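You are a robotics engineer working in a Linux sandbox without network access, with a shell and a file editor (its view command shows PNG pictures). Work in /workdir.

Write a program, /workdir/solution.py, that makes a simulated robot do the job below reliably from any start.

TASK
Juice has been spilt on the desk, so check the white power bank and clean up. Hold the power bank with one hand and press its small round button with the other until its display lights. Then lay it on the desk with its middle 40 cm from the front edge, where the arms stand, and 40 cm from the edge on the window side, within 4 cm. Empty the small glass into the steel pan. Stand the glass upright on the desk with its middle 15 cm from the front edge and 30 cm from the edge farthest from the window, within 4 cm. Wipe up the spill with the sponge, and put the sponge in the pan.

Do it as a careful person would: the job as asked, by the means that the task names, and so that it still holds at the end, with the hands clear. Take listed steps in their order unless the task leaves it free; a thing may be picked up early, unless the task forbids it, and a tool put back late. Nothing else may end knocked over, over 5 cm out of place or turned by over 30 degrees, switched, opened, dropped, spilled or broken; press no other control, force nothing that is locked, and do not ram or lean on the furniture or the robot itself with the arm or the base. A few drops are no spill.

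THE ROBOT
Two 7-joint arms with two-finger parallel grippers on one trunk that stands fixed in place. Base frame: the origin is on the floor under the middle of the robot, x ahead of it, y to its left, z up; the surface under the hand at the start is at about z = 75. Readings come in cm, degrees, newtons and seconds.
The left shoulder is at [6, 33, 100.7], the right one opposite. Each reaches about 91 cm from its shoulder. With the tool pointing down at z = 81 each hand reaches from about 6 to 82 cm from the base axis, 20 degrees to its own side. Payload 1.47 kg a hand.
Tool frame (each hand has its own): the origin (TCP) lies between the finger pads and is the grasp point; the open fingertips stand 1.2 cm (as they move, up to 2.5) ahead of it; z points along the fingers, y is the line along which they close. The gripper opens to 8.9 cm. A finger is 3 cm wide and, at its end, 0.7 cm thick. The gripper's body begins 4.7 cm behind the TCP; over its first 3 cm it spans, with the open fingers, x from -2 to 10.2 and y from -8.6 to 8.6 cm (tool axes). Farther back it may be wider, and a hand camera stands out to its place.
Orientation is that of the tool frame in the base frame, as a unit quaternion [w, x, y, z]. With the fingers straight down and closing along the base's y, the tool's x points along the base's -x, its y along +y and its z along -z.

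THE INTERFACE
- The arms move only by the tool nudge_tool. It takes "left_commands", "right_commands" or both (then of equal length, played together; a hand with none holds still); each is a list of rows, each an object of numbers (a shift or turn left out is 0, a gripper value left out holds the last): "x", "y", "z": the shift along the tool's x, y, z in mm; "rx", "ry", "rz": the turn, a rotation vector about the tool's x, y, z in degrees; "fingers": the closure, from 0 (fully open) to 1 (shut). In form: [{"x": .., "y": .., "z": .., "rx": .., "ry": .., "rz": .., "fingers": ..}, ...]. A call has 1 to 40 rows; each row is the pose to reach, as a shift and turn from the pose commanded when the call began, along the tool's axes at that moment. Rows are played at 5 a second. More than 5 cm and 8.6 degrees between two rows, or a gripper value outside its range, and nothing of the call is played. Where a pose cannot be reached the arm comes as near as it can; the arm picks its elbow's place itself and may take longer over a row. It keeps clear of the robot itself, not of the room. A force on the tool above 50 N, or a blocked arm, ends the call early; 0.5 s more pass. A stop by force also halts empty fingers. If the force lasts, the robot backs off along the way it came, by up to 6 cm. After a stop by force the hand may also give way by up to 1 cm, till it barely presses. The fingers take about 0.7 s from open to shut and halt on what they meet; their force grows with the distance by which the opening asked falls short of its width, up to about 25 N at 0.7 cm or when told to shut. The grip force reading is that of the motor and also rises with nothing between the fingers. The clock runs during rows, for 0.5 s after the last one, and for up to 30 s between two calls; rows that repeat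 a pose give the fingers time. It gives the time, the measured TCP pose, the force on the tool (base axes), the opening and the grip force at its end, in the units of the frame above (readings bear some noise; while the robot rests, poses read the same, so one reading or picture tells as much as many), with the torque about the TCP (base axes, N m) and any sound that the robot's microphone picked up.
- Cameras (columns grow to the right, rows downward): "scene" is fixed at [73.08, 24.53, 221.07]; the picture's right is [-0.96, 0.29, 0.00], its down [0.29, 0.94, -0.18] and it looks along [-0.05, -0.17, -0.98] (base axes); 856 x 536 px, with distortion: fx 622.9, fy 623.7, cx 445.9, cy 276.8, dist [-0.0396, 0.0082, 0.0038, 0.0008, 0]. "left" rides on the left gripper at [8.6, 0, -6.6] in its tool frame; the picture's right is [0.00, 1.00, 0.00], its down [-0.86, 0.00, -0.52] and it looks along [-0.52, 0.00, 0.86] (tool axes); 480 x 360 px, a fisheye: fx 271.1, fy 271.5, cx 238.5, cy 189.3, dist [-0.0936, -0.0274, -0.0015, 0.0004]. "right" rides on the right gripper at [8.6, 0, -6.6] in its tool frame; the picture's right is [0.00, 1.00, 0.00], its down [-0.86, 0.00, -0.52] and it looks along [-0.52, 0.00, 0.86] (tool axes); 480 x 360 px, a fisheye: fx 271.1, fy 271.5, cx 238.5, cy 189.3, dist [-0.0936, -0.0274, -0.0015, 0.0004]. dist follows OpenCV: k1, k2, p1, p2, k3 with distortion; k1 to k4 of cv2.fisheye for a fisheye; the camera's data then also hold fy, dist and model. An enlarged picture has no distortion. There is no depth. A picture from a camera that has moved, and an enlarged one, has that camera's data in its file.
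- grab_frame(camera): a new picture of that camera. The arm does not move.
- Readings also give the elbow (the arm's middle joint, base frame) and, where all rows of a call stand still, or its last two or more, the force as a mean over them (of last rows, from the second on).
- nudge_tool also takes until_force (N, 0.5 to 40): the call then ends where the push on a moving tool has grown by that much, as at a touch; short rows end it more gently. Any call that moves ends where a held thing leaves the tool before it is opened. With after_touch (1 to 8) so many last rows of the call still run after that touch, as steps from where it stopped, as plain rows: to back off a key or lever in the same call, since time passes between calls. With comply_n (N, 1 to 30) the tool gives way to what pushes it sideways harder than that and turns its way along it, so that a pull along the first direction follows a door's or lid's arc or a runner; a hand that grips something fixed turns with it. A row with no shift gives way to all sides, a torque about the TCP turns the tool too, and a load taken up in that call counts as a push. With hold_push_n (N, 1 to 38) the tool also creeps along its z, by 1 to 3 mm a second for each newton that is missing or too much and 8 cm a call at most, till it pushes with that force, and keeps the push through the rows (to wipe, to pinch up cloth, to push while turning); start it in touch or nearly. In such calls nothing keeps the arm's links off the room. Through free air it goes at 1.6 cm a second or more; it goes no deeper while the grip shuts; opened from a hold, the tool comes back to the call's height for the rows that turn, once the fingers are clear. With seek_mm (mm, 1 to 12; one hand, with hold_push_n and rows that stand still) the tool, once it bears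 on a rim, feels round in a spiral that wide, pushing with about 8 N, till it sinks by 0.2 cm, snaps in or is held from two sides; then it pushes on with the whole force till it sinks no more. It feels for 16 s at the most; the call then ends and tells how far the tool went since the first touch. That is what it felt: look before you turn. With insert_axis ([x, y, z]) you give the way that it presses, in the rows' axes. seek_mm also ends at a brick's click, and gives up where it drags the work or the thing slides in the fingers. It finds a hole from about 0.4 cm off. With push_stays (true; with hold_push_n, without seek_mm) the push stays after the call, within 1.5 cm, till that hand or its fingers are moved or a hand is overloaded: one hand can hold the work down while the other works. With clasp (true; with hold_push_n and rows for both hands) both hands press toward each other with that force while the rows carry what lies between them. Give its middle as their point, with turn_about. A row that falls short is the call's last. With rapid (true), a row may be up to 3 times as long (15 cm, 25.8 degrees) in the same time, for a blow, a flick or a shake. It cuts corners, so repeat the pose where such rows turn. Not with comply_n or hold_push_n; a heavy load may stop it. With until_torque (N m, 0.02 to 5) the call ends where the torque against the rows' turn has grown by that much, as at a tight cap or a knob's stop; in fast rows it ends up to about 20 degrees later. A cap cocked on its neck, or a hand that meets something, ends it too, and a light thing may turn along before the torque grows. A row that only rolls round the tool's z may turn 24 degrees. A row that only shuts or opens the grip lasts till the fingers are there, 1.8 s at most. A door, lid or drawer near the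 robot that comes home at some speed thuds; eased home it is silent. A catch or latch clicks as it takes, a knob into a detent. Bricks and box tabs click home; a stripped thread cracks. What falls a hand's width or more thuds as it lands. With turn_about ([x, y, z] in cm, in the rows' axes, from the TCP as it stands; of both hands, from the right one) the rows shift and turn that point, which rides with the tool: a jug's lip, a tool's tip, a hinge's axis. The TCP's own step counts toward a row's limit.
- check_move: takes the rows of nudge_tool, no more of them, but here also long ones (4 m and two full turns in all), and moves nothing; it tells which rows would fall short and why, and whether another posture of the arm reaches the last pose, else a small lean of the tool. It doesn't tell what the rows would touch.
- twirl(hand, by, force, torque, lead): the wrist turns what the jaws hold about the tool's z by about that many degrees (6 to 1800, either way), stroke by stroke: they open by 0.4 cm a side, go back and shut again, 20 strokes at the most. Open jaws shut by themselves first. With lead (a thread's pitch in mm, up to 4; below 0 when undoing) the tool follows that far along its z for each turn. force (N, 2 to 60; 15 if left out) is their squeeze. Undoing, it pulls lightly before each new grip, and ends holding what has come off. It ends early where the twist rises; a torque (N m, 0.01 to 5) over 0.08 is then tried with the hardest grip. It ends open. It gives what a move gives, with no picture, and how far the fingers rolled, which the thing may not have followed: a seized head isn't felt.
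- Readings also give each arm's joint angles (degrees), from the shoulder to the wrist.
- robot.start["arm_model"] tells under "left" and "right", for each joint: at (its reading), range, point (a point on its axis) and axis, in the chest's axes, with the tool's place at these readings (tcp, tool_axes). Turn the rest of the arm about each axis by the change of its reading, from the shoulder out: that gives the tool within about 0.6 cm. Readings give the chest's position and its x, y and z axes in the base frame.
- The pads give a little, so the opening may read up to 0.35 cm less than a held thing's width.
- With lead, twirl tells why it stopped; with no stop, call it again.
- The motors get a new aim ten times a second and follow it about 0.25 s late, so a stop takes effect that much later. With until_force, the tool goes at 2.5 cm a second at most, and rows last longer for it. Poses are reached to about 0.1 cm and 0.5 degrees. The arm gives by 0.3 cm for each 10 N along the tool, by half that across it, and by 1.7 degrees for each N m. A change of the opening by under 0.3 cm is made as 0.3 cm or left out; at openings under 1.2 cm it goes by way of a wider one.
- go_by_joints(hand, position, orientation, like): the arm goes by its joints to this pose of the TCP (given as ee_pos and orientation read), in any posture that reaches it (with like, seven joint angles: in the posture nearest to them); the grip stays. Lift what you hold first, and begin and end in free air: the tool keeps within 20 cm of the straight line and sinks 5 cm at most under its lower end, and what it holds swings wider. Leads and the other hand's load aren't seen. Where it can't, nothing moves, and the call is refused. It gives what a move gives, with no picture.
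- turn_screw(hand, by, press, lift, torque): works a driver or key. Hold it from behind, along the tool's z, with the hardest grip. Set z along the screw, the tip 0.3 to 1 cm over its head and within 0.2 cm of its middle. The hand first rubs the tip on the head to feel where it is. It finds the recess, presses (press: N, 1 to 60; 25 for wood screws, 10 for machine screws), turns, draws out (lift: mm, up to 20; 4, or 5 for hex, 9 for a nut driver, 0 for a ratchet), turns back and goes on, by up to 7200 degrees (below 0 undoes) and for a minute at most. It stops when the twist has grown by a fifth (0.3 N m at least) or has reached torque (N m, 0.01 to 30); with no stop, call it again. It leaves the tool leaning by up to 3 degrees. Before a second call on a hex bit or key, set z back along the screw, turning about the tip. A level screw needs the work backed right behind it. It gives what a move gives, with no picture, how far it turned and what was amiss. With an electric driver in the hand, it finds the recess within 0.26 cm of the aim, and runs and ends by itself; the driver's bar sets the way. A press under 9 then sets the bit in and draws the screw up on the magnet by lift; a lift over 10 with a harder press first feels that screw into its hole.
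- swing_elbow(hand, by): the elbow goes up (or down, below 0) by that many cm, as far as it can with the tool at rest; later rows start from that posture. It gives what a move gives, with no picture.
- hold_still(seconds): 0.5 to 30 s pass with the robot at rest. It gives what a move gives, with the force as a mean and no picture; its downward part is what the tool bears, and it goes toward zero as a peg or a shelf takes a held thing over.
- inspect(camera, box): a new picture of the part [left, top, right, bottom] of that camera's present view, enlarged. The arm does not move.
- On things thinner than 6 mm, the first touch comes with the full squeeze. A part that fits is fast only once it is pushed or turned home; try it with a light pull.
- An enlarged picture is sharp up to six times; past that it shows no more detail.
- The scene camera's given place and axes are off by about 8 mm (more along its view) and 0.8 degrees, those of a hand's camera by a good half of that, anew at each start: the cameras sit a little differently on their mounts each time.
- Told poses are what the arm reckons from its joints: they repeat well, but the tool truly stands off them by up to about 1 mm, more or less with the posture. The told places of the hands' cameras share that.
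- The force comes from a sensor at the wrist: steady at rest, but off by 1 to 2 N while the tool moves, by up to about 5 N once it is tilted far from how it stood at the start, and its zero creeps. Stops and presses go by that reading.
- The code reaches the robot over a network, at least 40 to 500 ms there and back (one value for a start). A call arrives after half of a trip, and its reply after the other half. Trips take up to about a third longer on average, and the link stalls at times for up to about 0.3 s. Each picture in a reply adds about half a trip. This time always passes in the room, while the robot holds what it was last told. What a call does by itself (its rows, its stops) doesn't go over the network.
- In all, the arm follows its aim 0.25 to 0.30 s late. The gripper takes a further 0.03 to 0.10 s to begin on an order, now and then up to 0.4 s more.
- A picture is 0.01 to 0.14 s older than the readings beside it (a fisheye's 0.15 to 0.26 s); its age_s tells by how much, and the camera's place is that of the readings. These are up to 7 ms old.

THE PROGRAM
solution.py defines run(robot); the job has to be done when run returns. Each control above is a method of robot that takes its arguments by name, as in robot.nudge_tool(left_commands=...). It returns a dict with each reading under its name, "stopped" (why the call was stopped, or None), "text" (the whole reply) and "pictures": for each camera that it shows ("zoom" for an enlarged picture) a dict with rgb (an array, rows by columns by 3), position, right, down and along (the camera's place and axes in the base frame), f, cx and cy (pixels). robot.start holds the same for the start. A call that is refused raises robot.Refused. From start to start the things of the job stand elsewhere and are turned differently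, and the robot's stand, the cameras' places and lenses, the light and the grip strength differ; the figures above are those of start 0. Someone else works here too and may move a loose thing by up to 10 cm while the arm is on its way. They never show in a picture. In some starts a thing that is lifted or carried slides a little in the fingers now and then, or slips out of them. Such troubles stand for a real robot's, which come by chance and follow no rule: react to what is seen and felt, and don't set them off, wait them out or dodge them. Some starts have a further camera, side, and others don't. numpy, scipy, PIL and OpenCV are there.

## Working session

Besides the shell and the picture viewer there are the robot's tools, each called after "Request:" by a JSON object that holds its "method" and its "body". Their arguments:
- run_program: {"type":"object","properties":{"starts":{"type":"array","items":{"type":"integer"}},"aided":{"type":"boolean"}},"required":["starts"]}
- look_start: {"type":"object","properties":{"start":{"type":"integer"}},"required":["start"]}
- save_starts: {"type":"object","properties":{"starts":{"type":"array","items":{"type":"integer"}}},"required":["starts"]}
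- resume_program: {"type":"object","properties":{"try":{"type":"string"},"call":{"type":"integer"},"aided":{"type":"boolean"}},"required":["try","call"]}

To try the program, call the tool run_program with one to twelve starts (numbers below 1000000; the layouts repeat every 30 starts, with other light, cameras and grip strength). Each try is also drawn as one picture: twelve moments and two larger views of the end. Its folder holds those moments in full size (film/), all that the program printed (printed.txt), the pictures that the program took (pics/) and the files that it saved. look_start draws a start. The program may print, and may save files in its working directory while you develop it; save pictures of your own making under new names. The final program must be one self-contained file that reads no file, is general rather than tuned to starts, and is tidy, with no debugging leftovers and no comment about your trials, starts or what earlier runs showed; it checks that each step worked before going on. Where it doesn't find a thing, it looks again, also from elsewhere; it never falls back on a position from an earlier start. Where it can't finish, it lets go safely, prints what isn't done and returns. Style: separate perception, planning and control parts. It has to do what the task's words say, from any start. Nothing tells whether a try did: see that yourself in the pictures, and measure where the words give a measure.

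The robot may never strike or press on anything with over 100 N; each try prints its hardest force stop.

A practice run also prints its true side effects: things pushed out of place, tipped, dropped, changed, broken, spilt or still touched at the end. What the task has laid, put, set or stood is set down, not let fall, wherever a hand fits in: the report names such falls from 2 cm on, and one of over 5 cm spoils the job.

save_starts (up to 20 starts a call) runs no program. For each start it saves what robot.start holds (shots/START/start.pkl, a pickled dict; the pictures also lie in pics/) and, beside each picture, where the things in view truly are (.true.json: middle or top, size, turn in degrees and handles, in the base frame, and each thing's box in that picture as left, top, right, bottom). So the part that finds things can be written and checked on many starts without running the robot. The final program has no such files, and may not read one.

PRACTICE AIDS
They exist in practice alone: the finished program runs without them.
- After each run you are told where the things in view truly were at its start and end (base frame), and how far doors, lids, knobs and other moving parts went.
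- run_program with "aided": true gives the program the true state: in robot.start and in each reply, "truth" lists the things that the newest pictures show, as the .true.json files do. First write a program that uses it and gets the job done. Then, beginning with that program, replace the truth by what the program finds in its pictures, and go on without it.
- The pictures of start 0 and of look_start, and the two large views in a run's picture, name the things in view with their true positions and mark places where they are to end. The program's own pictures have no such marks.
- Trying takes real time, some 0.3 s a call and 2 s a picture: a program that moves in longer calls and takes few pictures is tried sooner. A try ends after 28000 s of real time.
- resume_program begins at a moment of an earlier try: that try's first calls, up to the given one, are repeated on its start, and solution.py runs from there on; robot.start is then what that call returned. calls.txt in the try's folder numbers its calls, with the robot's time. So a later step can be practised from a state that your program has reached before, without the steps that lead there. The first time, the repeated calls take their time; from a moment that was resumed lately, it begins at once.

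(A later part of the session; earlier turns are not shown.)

View /tmp/pans.png

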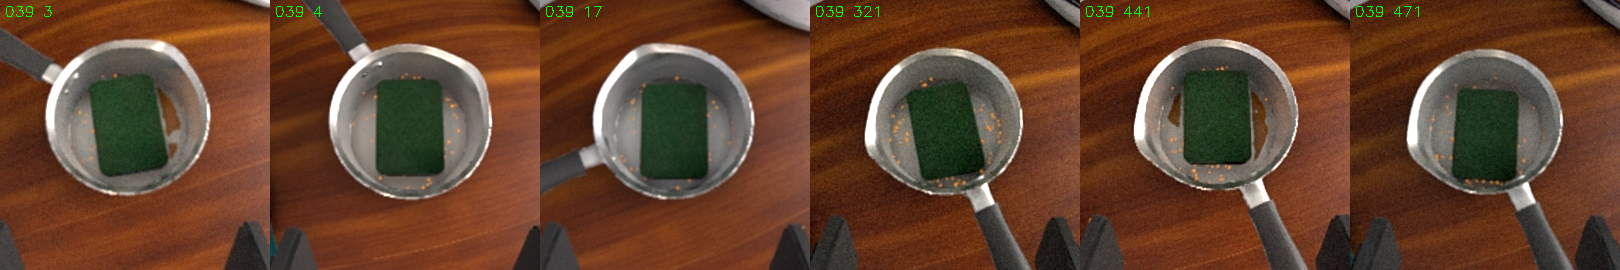

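View /tmp/e.png

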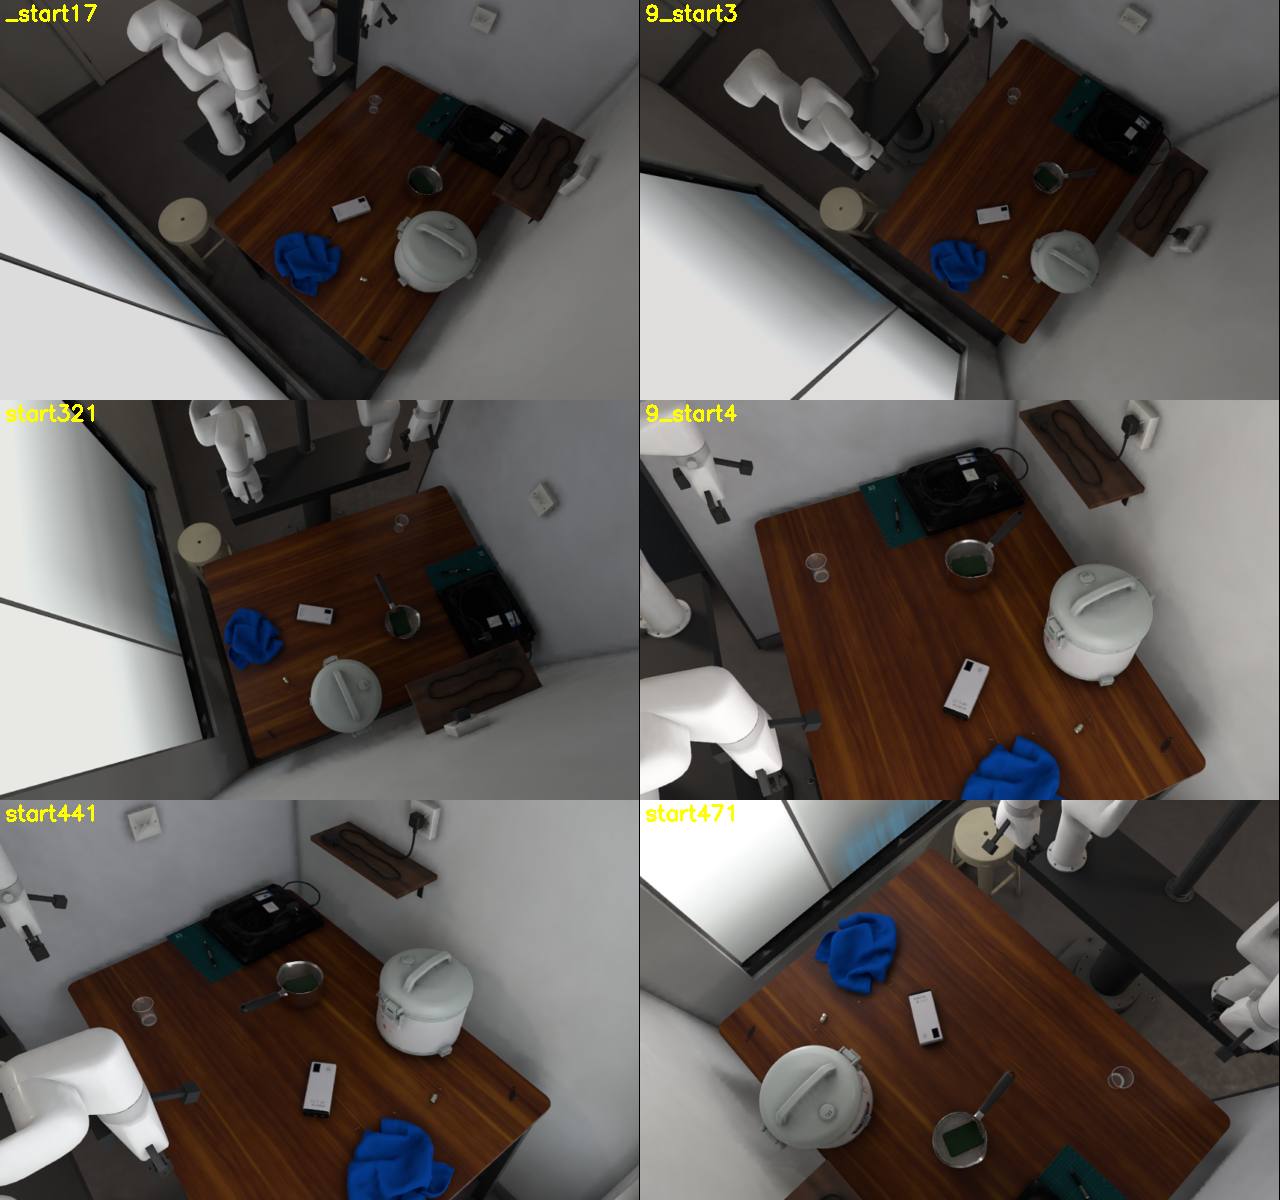

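```bash
cd /workdir/dev; grep -n "def sponge_came_along" -A14 src/b_eyes.py; grep -h foam ../runs/03[2-9]*/printed.txt | awk '{print $4,$6,$9}' | sort | tr '\n' ';'; for s in 471 321 441 3; do echo; grep -E "stow_sponge|bear_down" ../runs/039_start$s/trace.txt | grep -v PIC | cut -c1-150 | sed 's/clean_up>//' | awk 'NR<=11'; done
```

```text
450:    def sponge_came_along(self, before, after, hand):
451-        """Whether as much foam shows about the fingers after a rise of the hand as before."""
452-        near = after.covered(self.body.pose(hand)[None, :3, 3], [4.5])
453-        areas = [(view.cues["foam"][near] > 0.15).sum() for view in (before, after)]
454-        return areas[1] > 0.9 * areas[0] > 0
455-
456-    def is_clean(self, view):
457-        """Whether the spill's place is in sight and bare. What is left becomes the spill."""
458-        spill, view = self.scene.things["spill"], self._past(view, self.scene.lying())
459-        for area, _, xy in find_stains(view, self.scene.desk, spill.xy, 16.0):
460-            if area > 1.0 and spill.distance(xy) < 7.0:
461-                self.scene.things["spill"] = Thing(xy)
462-                return False
463-        return np.isfinite(view.sample("pale", lattice(spill.xy, 4.0, 0.5))).mean() > 0.7
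0.65 0 0;0.76 18 14;0.77 42 42;0.77 52 42;0.78 42 42;0.79 30 50;0.79 52 42;0.79 52 48;0.79 52 48;0.79 52 52;0.8 62 52;0.81 52 48;0.81 52 52;0.82 62 52;0.83 62 52;
102 wipe>bear_down nudge l t 206.0 [48.46, -10.51, 79.22] F [-0.4, 1.3, 1.5] gap 4.35 4.8 q [21, 39, 11, 109, 86, 50, -142] stopped in row 22
103 wipe>bear_down nudge l t 207.3 [48.4, -10.43, 78.94] F [0.4, 1.0, 3.8] gap 4.39 6.0 q [21, 39, 11, 108, 86, 51, -142] 
104 wipe>bear_down nudge l t 208.3 [48.46, -10.49, 78.72] F [0.2, 1.1, 5.5] gap 4.39 6.0 q [21, 40, 11, 108, 85, 51, -142] 
114 stow_sponge>bring_to_pan>carry nudge l t 235.0 [68.59, 4.49, 97.18] F [0.0, 0.7, -0.8] gap 4.35 4.7 q [28, 22, -4, 103, 13, 21, -25] 
115 stow_sponge>bring_to_pan>carry nudge l t 237.3 [82.37, 9.57, 92.7] F [0.0, 1.1, -0.5] gap 4.35 4.6 q [21, 45, -3, 84, 20, -1, -17] 
117 stow_sponge nudge l t 239.9 [89.99, 7.09, 89.22] F [0.1, 1.1, -1.0] gap 4.35 4.4 q [22, 71, -9, 44, 17, 14, -9] 
118 stow_sponge nudge l t 247.4 [89.87, 7.21, 80.79] F [0.1, 0.9, -0.8] gap 4.35 4.3 q [20, 83, -8, 34, 16, 11, -9] 
119 stow_sponge hold_ r t 252.0 [32.97, -33.0, 107.99] F [-0.2, 0.2, 0.1] gap 8.87 0.0 q [0, -41, 0, 133, 0, 88, 0] 
120 stow_sponge>shed_sponge nudge l t 253.3 [89.92, 7.26, 81.57] F [0.0, 1.0, -1.4] gap 4.35 4.6 q [20, 82, -7, 36, 16, 11, -9] 
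121 stow_sponge>shed_sponge nudge l t 255.4 [89.95, 7.26, 81.61] F [-0.1, 1.2, -0.7] gap 6.66 0.1 q [20, 82, -7, 36, 16, 11, -9] 
122 stow_sponge>shed_sponge nudge l t 256.5 [89.93, 7.25, 81.7] F [-0.1, 1.1, -0.7] gap 6.66 0.1 q [20, 82, -7, 36, 16, 11, -9] 

106 wipe>bear_down nudge l t 250.7 [48.45, -10.32, 79.41] F [-0.6, -0.5, 1.5] gap 4.32 4.6 q [21, 38, 11, 109, 85, 51, -141] stopped in row 2
107 wipe>bear_down nudge l t 252.3 [48.51, -10.3, 79.14] F [-1.1, -0.6, 3.7] gap 4.35 6.5 q [20, 39, 11, 108, 85, 51, -142] 
108 wipe>bear_down nudge l t 254.0 [48.45, -10.33, 78.89] F [-0.6, -0.7, 5.7] gap 4.35 5.9 q [21, 39, 11, 108, 86, 50, -142] 
118 stow_sponge>bring_to_pan>carry nudge l t 285.5 [68.74, 4.34, 97.14] F [-0.2, -0.2, -0.2] gap 4.28 3.6 q [27, 22, -3, 102, 13, 20, -25] 
119 stow_sponge>bring_to_pan>carry nudge l t 288.2 [82.46, 9.43, 92.54] F [-0.2, -0.3, -0.4] gap 4.28 4.2 q [21, 46, -3, 83, 20, -1, -17] 
121 stow_sponge nudge l t 291.0 [90.14, 7.06, 89.08] F [-0.2, -0.3, -0.5] gap 4.28 4.8 q [21, 72, -9, 42, 16, 15, -9] 
122 stow_sponge nudge l t 298.6 [90.16, 7.0, 80.94] F [-0.1, -0.2, -0.4] gap 4.28 4.5 q [20, 87, -9, 27, 15, 14, -6] 
123 stow_sponge hold_ r t 303.5 [32.94, -32.96, 108.0] F [0.1, 0.0, 0.0] gap 8.87 0.1 q [0, -41, 0, 133, 0, 88, 0] 
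124 stow_sponge>shed_sponge nudge l t 305.3 [90.12, 7.0, 81.51] F [0.0, -0.3, -0.6] gap 4.28 4.2 q [20, 84, -9, 31, 15, 13, -6] 
125 stow_sponge>shed_sponge nudge l t 307.7 [90.13, 7.01, 81.52] F [-0.1, -0.4, 0.0] gap 6.72 0.0 q [20, 85, -9, 31, 15, 13, -6] 
126 stow_sponge>shed_sponge nudge l t 308.9 [90.11, 7.01, 81.76] F [-0.1, -0.3, -0.2] gap 6.72 0.1 q [20, 84, -9, 32, 15, 13, -6] 

98 wipe>bear_down nudge l t 205.4 [48.52, -10.75, 79.3] F [0.6, 0.1, 1.7] gap 4.39 5.3 q [28, 34, 14, 108, 38, 30, -94] stopped in row 21 (le
99 wipe>bear_down nudge l t 206.8 [48.56, -10.75, 78.98] F [-0.3, 0.1, 4.5] gap 4.45 6.9 q [28, 34, 14, 107, 38, 30, -94] 
100 wipe>bear_down nudge l t 207.9 [48.58, -10.76, 78.89] F [-0.1, 0.1, 5.5] gap 4.45 6.6 q [28, 35, 14, 107, 38, 30, -94] 
110 stow_sponge>bring_to_pan>carry nudge l t 235.7 [64.92, 2.62, 97.4] F [0.9, 0.0, -0.8] gap 4.36 5.2 q [32, 18, -5, 106, 1, 25, -4] 
111 stow_sponge>bring_to_pan>carry nudge l t 239.2 [82.23, 9.35, 93.62] F [0.5, -0.3, 0.0] gap 4.36 5.0 q [19, 44, -2, 83, 8, 3, -6] 
112 stow_sponge>bring_to_pan>carry nudge l t 240.2 [82.21, 9.39, 92.16] F [0.4, -0.2, 0.1] gap 4.36 5.6 q [19, 45, -2, 84, 8, 2, -6] 
114 stow_sponge nudge l t 242.3 [89.86, 7.03, 88.67] F [0.2, 0.2, -0.7] gap 4.36 4.5 q [19, 72, -4, 41, 6, 17, -3] 
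115 stow_sponge nudge l t 249.5 [89.98, 6.97, 80.88] F [0.2, -0.1, 0.0] gap 4.39 5.3 q [18, 86, -4, 27, 6, 16, -2] 
116 stow_sponge hold_ r t 254.2 [33.01, -33.03, 108.01] F [0.3, -0.2, -0.1] gap 8.88 0.1 q [0, -40, 0, 133, 0, 88, 0] 
117 stow_sponge>shed_sponge nudge l t 255.8 [89.98, 6.93, 81.54] F [0.7, -0.4, -0.3] gap 4.36 5.1 q [18, 84, -4, 30, 6, 15, -2] 
118 stow_sponge>shed_sponge nudge l t 257.9 [89.98, 6.86, 81.48] F [0.6, 0.1, 0.1] gap 6.76 0.1 q [18, 84, -4, 30, 6, 16, -2] 

104 wipe>bear_down nudge l t 203.2 [53.94, -5.26, 79.35] F [-0.2, -0.2, 0.9] gap 4.36 4.8 q [18, 42, 4, 102, 79, 59, -139] stopped in row 21 
105 wipe>bear_down nudge l t 204.4 [53.95, -5.22, 79.06] F [0.0, -0.5, 3.2] gap 4.36 6.0 q [18, 42, 4, 102, 79, 59, -138] 
106 wipe>bear_down nudge l t 205.5 [53.95, -5.28, 78.89] F [-0.7, -0.1, 4.6] gap 4.4 6.4 q [18, 42, 4, 102, 79, 58, -139] 
116 stow_sponge>bring_to_pan>carry nudge l t 231.7 [72.88, 6.92, 97.27] F [0.8, -0.3, 0.0] gap 4.32 4.7 q [28, 27, -8, 98, 20, 17, -27] 
117 stow_sponge>bring_to_pan>carry nudge l t 233.7 [81.73, 9.42, 92.6] F [1.0, -0.1, -0.4] gap 4.32 4.1 q [23, 44, -4, 85, 26, -2, -22] 
119 stow_sponge nudge l t 235.6 [89.47, 7.07, 89.14] F [1.1, -0.2, -0.8] gap 4.32 4.1 q [23, 69, -11, 47, 22, 13, -12] 
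120 stow_sponge nudge l t 243.0 [89.42, 7.01, 80.6] F [1.3, -0.9, 0.2] gap 4.32 4.4 q [22, 81, -9, 39, 21, 8, -12] 
121 stow_sponge hold_ r t 247.7 [33.0, -33.01, 107.99] F [0.1, 0.3, 0.2] gap 8.88 0.1 q [0, -41, 0, 133, 0, 88, 0] 
122 stow_sponge>shed_sponge nudge l t 248.7 [89.39, 7.05, 81.1] F [1.1, -0.3, -0.8] gap 4.32 4.0 q [22, 80, -9, 40, 21, 8, -12] 
123 stow_sponge>shed_sponge nudge l t 251.4 [89.42, 7.03, 81.14] F [1.5, -0.4, -0.5] gap 6.72 0.1 q [22, 80, -9, 40, 21, 8, -12] 
124 stow_sponge>shed_sponge nudge l t 252.2 [89.4, 7.01, 81.31] F [1.3, -0.4, -0.6] gap 6.72 0.0 q [22, 80, -9, 40, 21, 8, -12] 
```

```bash
cd /workdir/dev; cat src/a_base.py
```

```text
"""Checks the power bank, empties the glass into the pan and wipes up the spill.

The parts: what is known of the things and the robot, perception (pictures to places),
planning (places to rehearsed routes), control (routes to robot calls) and the job.
Lengths are in cm, angles in degrees and forces in N; only postures are in radians.
"""
from collections import namedtuple
from copy import copy
from itertools import islice, product

import cv2
import numpy as np
from scipy.ndimage import distance_transform_edt
from scipy.sparse.csgraph import dijkstra
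from scipy.spatial.transform import Rotation

# ======================================================================================
# The task, the things and the robot
# ======================================================================================

HANDS = ("left", "right")
DESK_Z = 75.0
BANK_GOAL = (40.0, 40.0)        # from the front edge, from the edge on the window side
GLASS_GOAL = (15.0, 30.0)       # from the front edge, from the edge far from the window

# A thing's frame lies in the middle of its foot. Its x points to the bank's button end,
# along the sponge's long side or along the pan's handle.
BANK_SIZE = (15.3, 6.6, 2.4)
BUTTON = np.array([5.65, -1.35, BANK_SIZE[2]])
DISPLAY = np.array([5.77, 1.7, BANK_SIZE[2]])
SPONGE_SIZE = (9.0, 6.2, 3.2)
GLASS_RADIUS, GLASS_HEIGHT = 2.9, 7.2
PAN_RADIUS, PAN_HEIGHT, PAN_FLOOR = 6.6, 7.1, 0.5

# Things as obstacles: rounded upright prisms (x, half length, half width, radius, height).
PRISMS = {
    "bank": [(0.0, 7.0, 2.7, 0.6, BANK_SIZE[2])],
    "sponge": [(0.0, 4.1, 2.7, 0.4, SPONGE_SIZE[2])],
    "glass": [(0.0, 0.0, 0.0, GLASS_RADIUS, GLASS_HEIGHT)],
    "pan": [(0.0, 0.0, 0.0, PAN_RADIUS + 0.3, PAN_HEIGHT), (8.5, 0.5, 0.0, 1.1, 7.4),
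            (12.0, 1.5, 0.0, 1.3, 8.4), (18.0, 3.0, 0.0, 1.4, 9.8)],
    "spill": [(0.0, 0.0, 0.0, 4.0, 0.3)],
}
# Things as loads, and as what hides the desk: spheres (x, y, z, radius).
SPHERES = {
    "bank": [(x, y, 1.2, 1.4) for x in (-6.4, -3.2, 0.0, 3.2, 6.4) for y in (-2.0, 2.0)],
    "sponge": [(x, y, 1.6, 1.7) for x in (-3.0, 0.0, 3.0) for y in (-1.6, 1.6)],
    "glass": [(0.0, 0.0, 2.0, 2.6), (0.0, 0.0, 5.2, 3.1)],
    "pan": [(0.0, 0.0, 4.0, 7.6)] + [(x, 0.0, 4.4 + 0.2 * x, 1.8) for x in range(8, 23, 2)],
}

FULL_GAP = 8.89
CAMERA_AT = np.array([8.65, 0.0, -6.61])        # a hand's camera, in the tool frame
CAMERA_SLANT = 31.0                             # between its view and the fingers
HAND_SPHERES = [
    (0.0, -2.8, -7.2, 2.5), (0.0, 0.0, -7.2, 2.5), (0.0, 2.8, -7.2, 2.5),
    (0.0, -2.0, -11.5, 3.6), (0.0, 2.0, -11.5, 3.6), (-3.8, 0.0, -10.2, 2.2),
    (9.2, 0.0, -8.4, 2.2), (6.0, 0.0, -11.0, 1.6),
    (0.0, 0.0, -16.5, 4.2), (0.0, -4.3, -16.5, 1.5), (0.0, 0.0, -21.0, 4.0),
]

Hold = namedtuple("Hold", "name grip")          # grip: the tool's pose in the thing's frame


class Setback(Exception):
    """A step did not work out and has to be begun anew."""


class Refusal(Setback):
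    """The robot did not take a call on, and has not moved."""


# ======================================================================================
# Geometry and the model of the scene
# ======================================================================================

UP = np.array([0.0, 0.0, 1.0])


def heading(angle):
    """The level unit vector of that azimuth."""
    return np.array([np.cos(np.radians(angle)), np.sin(np.radians(angle)), 0.0])


def azimuth(vector):
    return float(np.degrees(np.arctan2(vector[1], vector[0])))


def wrap(angle, period=360.0):
    return (angle + period / 2) % period - period / 2


def frame(position, axes):
    pose = np.eye(4)
    pose[:3, :3], pose[:3, 3] = axes, position
    return pose


def level_frame(xy, yaw, height=0.0):
    """The frame of a level thing that high above the desk."""
    return frame([xy[0], xy[1], DESK_Z + height],
                 np.column_stack([heading(yaw), heading(yaw + 90), UP]))


def hand_axes(camera_side, tilt=0.0, roll=0.0):
    """Tool axes, from fingers down: tilt swings them toward the camera's side."""
    down = np.column_stack([heading(camera_side), heading(camera_side - 90), -UP])
    return down @ Rotation.from_euler("YZ", [tilt, roll], degrees=True).as_matrix()


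def shifted(pose, shift):
    return frame(pose[:3, 3] + shift, pose[:3, :3])


def transform(pose, points):
    return np.asarray(points, float) @ pose[:3, :3].T + pose[:3, 3]


def turn_between(first, second):
    """The rotation vector from one pose to another, in the first one's axes."""
    return Rotation.from_matrix(first[:3, :3].T @ second[:3, :3]).as_rotvec(degrees=True)


def blend(first, second, shares):
    shares = np.asarray(shares, float)[:, None]
    turns = Rotation.from_rotvec(shares * turn_between(first, second), degrees=True)
    poses = np.tile(np.eye(4), (len(shares), 1, 1))
    poses[:, :3, :3] = first[:3, :3] @ turns.as_matrix()
    poses[:, :3, 3] = first[:3, 3] + shares * (second[:3, 3] - first[:3, 3])
    return poses


def densify(keys, step, turn):
    """Poses along the key poses, from the first to the last, at most that far apart."""
    poses = [keys[0]]
    for first, second in zip(keys, keys[1:]):
        size = max(np.linalg.norm(second[:3, 3] - first[:3, 3]) / step,
                   np.linalg.norm(turn_between(first, second)) / turn)
        count = int(np.ceil(size - 1e-6))
        if count:
            poses.extend(blend(first, second, np.arange(1, count + 1) / count))
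    return poses


def lattice(middle, half_sizes, step):
    """Points on the desk round that middle, as an array by x and y."""
    xs, ys = (np.arange(-half, half + step / 2, step) for half in np.broadcast_to(half_sizes, 2))
    return np.stack(np.broadcast_arrays(middle[0] + xs[:, None], middle[1] + ys, DESK_Z), -1)


def prism_distance(flat, above):
    """The distance to an upright prism, from those to its outline and its top."""
    return np.where((flat > 0) & (above > 0), np.hypot(flat, above), np.maximum(flat, above))


def fingertip(gap):
    """How far the fingertips stand ahead of the TCP."""
    return float(np.interp(gap, [0.0, 4.5, 6.6, FULL_GAP], [2.45, 2.2, 1.85, 1.25]))


def finger_spheres(gap):
    tip, pad = fingertip(gap), gap / 2
    knuckle = np.interp(gap, [0.0, 5.7, FULL_GAP], [3.6, 6.2, 7.1])
    one = [(-1.0, pad + 0.35, tip - 0.5, 0.5), (1.0, pad + 0.35, tip - 0.5, 0.5),
           (-0.7, pad + 0.7, tip - 2.4, 0.85), (0.7, pad + 0.7, tip - 2.4, 0.85),
           (0.0, pad + 1.0, tip - 4.4, 1.2), (0.0, pad + 2.5, tip - 6.1, 1.0),
           (0.0, knuckle, -6.4, 1.5)]
    return one + [(x, -y, z, radius) for x, y, z, radius in one]


class Thing:
    """Where something lies on the desk, and by about how much that may be wrong."""

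    def __init__(self, xy, yaw=0.0, doubt=2.0):
        self.xy, self.yaw, self.doubt = np.array(xy[:2], float), float(yaw), doubt

    @property
    def frame(self):
        return level_frame(self.xy, self.yaw)

    def distance(self, xy):
        return float(np.linalg.norm(self.xy - xy[:2]))


class Desk:
    """The edges of the desk top, along the desk's own axes, which are turned by yaw."""

    def __init__(self, front, window, far, yaw=0.0):
        self.front, self.window, self.far, self.yaw = front, window, far, yaw
        self.axes = np.array([heading(yaw)[:2], heading(yaw + 90)[:2]])

    def inset(self, points):
        """How far points lie inside the front edge and inside the nearer side edge."""
        own = points[..., :2] @ self.axes.T
        return own[..., 0] - self.front, np.minimum(own[..., 1] - self.window,
                                                    self.far - own[..., 1])

    def goal(self, name):
        if name == "bank":
            return np.array([self.front + BANK_GOAL[0], self.window + BANK_GOAL[1]]) @ self.axes
        return np.array([self.front + GLASS_GOAL[0], self.far - GLASS_GOAL[1]]) @ self.axes


class Scene:
    """All that has been found out about the desk and what is on it."""

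    def __init__(self):
        self.desk = None
        self.things = {}
        self.clutter = None
        self.held = dict.fromkeys(HANDS)

    def lying(self):
        in_hand = [hold.name for hold in self.held.values() if hold]
        return {name: thing for name, thing in self.things.items() if name not in in_hand}


class ArmModel:
    """Kinematics and rough shape of one arm; it works on many postures at once."""

    FOREARM = 34.25

    def __init__(self, start, hand):
        model = start["arm_model"][hand]
        chest, origin = np.array(start["chest axes"]), np.array(start["chest position"])
        self.at, self.limits = np.radians(model["at"]), np.radians(model["range"])
        self.points = np.array(model["point"]) @ chest + origin
        self.axes = np.array(model["axis"]) @ chest
        self.axes /= np.linalg.norm(self.axes, axis=1, keepdims=True)
        self.tcp = np.array(model["tcp"]) @ chest + origin
        self.tool_axes = Rotation.from_matrix((np.array(model["tool_axes"]) @ chest).T).as_matrix()
        self.skew = np.array([np.cross(np.eye(3), axis) for axis in self.axes])
        self.shoulder = self.points[0]
        bent = np.zeros((60, 7))
        bent[:, 3] = np.linspace(*self.limits[3], len(bent))
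        spans = np.linalg.norm(self.forward(bent)[1][:, 5] - self.shoulder, axis=1)
        self.limits[3, 0] = bent[spans.argmax(), 3]     # the elbow is not to be overstretched

    def forward(self, postures):
        """Tool poses, and a point on each joint's axis with its direction."""
        angles = (np.atleast_2d(postures) - self.at)[..., None, None]
        count = len(angles)
        turn, shift = np.tile(np.eye(3), (count, 1, 1)), np.zeros((count, 3))
        points, axes = np.zeros((2, count, 7, 3))
        for joint, skew in enumerate(self.skew):
            points[:, joint] = turn @ self.points[joint] + shift
            axes[:, joint] = turn @ self.axes[joint]
            turn = turn @ (np.eye(3) + np.sin(angles[:, joint]) * skew
                           + (1 - np.cos(angles[:, joint])) * (skew @ skew))
            shift = points[:, joint] - turn @ self.points[joint]
        tools = np.tile(np.eye(4), (count, 1, 1))
        tools[:, :3, :3], tools[:, :3, 3] = turn @ self.tool_axes, turn @ self.tcp + shift
        return tools, points, axes

    def elbow_out(self, points):
        """How far the elbow stands aside of the upright plane through shoulder and wrist."""
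        aside = np.cross(UP, points[:, 5] - self.shoulder)
        aside /= np.linalg.norm(aside, axis=1, keepdims=True) + 1e-9
        return ((points[:, 3] - self.shoulder) * aside).sum(1), aside

    def solve(self, targets, postures, steps, elbow=None):
        """Moves toward the targets by least joint motion, as the robot does, or else with
        the elbow that far out. Gives the postures and their miss before the last step."""
        for _ in range(steps):
            tools, points, axes = self.forward(postures)
            turns = Rotation.from_matrix(targets[:, :3, :3] @ tools[:, :3, :3].transpose(0, 2, 1))
            error = np.hstack([(targets[:, :3, 3] - tools[:, :3, 3]) / 20, turns.as_rotvec()])
            miss = 20 * np.linalg.norm(error, axis=1)
            effects = np.concatenate([np.cross(axes, tools[:, None, :3, 3] - points) / 20, axes], 2)
            if elbow is not None:
                out, aside = self.elbow_out(points)
                swing = np.cross(axes, points[:, 3:4] - points) @ aside[..., None]
                swing[:, 3:] = 0
                effects = np.concatenate([effects, swing / 60], 2)
                error = np.column_stack([error, np.clip(elbow - out, -5, 5) / 60])
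            square = effects.transpose(0, 2, 1) @ effects + 2e-3 * np.eye(error.shape[1])
            step = (effects @ np.linalg.solve(square, error[..., None]))[..., 0]
            step /= np.maximum(1.0, np.abs(step).max(1, keepdims=True) / 0.35)
            postures = np.clip(postures + step, self.limits[:, 0], self.limits[:, 1])
        return postures, miss

    def postures_for(self, targets):
        """Postures by target, bend of the wrist (either way) and side of the elbow."""
        bends, elbows = np.radians([70.0, -45.0]), np.array([0.0, -9.0, 9.0, -17.0, 17.0])
        targets = targets.repeat(len(bends), axis=0)
        wrists = targets[:, :3, 3] - 25 * targets[:, :3, 2] - self.shoulder
        seeds = np.zeros((len(targets), 7))
        seeds[:, 0] = np.arctan2(wrists[:, 1], wrists[:, 0]) * self.axes[0, 2]
        seeds[:, 3], seeds[:, 5] = np.radians(110.0), np.resize(bends, len(seeds))
        tools, _, axes = self.forward(seeds)
        have, want = tools[:, :3, 1], targets[:, :3, 1]
        seeds[:, 6] = np.arctan2((np.cross(have, want) * axes[:, 6]).sum(1), (have * want).sum(1))
        seeds = self.solve(targets, seeds, 14, elbow=0.0)[0].repeat(len(elbows), axis=0)
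        targets = targets.repeat(len(elbows), axis=0)
        seeds = self.solve(targets, seeds, 9, elbow=np.resize(elbows, len(seeds)))[0]
        return self.solve(targets, seeds, 4)[0].reshape(-1, len(bends), len(elbows), 7)

    def elbow_raised(self, posture):
        target = self.forward(posture)[0]
        return self.solve(target, self.solve(target, posture[None], 16, elbow=0.0)[0], 3)[0][0]

    def spheres(self, postures, gap, hold=None):
        """Centres and radii of spheres that cover each part, for each posture."""
        tools, points, axes = self.forward(postures)
        shoulder, upper, elbow, wrist = (points[:, joint] for joint in (0, 2, 3, 5))
        along = axes[:, 4] * np.sign((axes[:, 4] * (wrist - elbow)).sum(1, keepdims=True))
        root, hinge, side = wrist - self.FOREARM * along, axes[:, 3], axes[:, 5]
        links = {
            "upper arm": [(shoulder, 7.0), (0.67 * shoulder + 0.33 * upper, 6.5),
                          (0.33 * shoulder + 0.67 * upper, 6.0), (elbow + 5 * hinge, 5.5),
                          (elbow - 5 * hinge, 5.5), (root, 5.0), (root + 8 * along, 5.0)],
            "forearm": [(root + 15 * along, 4.8), (root + 24 * along + 2.5 * side, 4.5),
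                        (root + 24 * along - 2.5 * side, 4.5)],
            "wrist": [(wrist, 4.5), (wrist + 5 * side, 4.2), (wrist - 5 * side, 4.2),
                      (tools[:, :3, 3] - 26 * tools[:, :3, 2], 4.2)],
        }
        parts = {name: (np.stack([centre for centre, _ in link], 1),
                        np.array([radius for _, radius in link])) for name, link in links.items()}
        riding = {"hand": np.array(HAND_SPHERES), "fingers": np.array(finger_spheres(gap))}
        if hold:
            riding["load"] = np.array(SPHERES[hold.name])
            riding["load"][:, :3] = transform(np.linalg.inv(hold.grip), riding["load"][:, :3])
        for name, own in riding.items():
            centres = own[:, :3] @ tools[:, :3, :3].transpose(0, 2, 1) + tools[:, None, :3, 3]
            parts[name] = (centres, own[:, 3])
        return parts


def other(hand):
    return HANDS[1 - HANDS.index(hand)]
```

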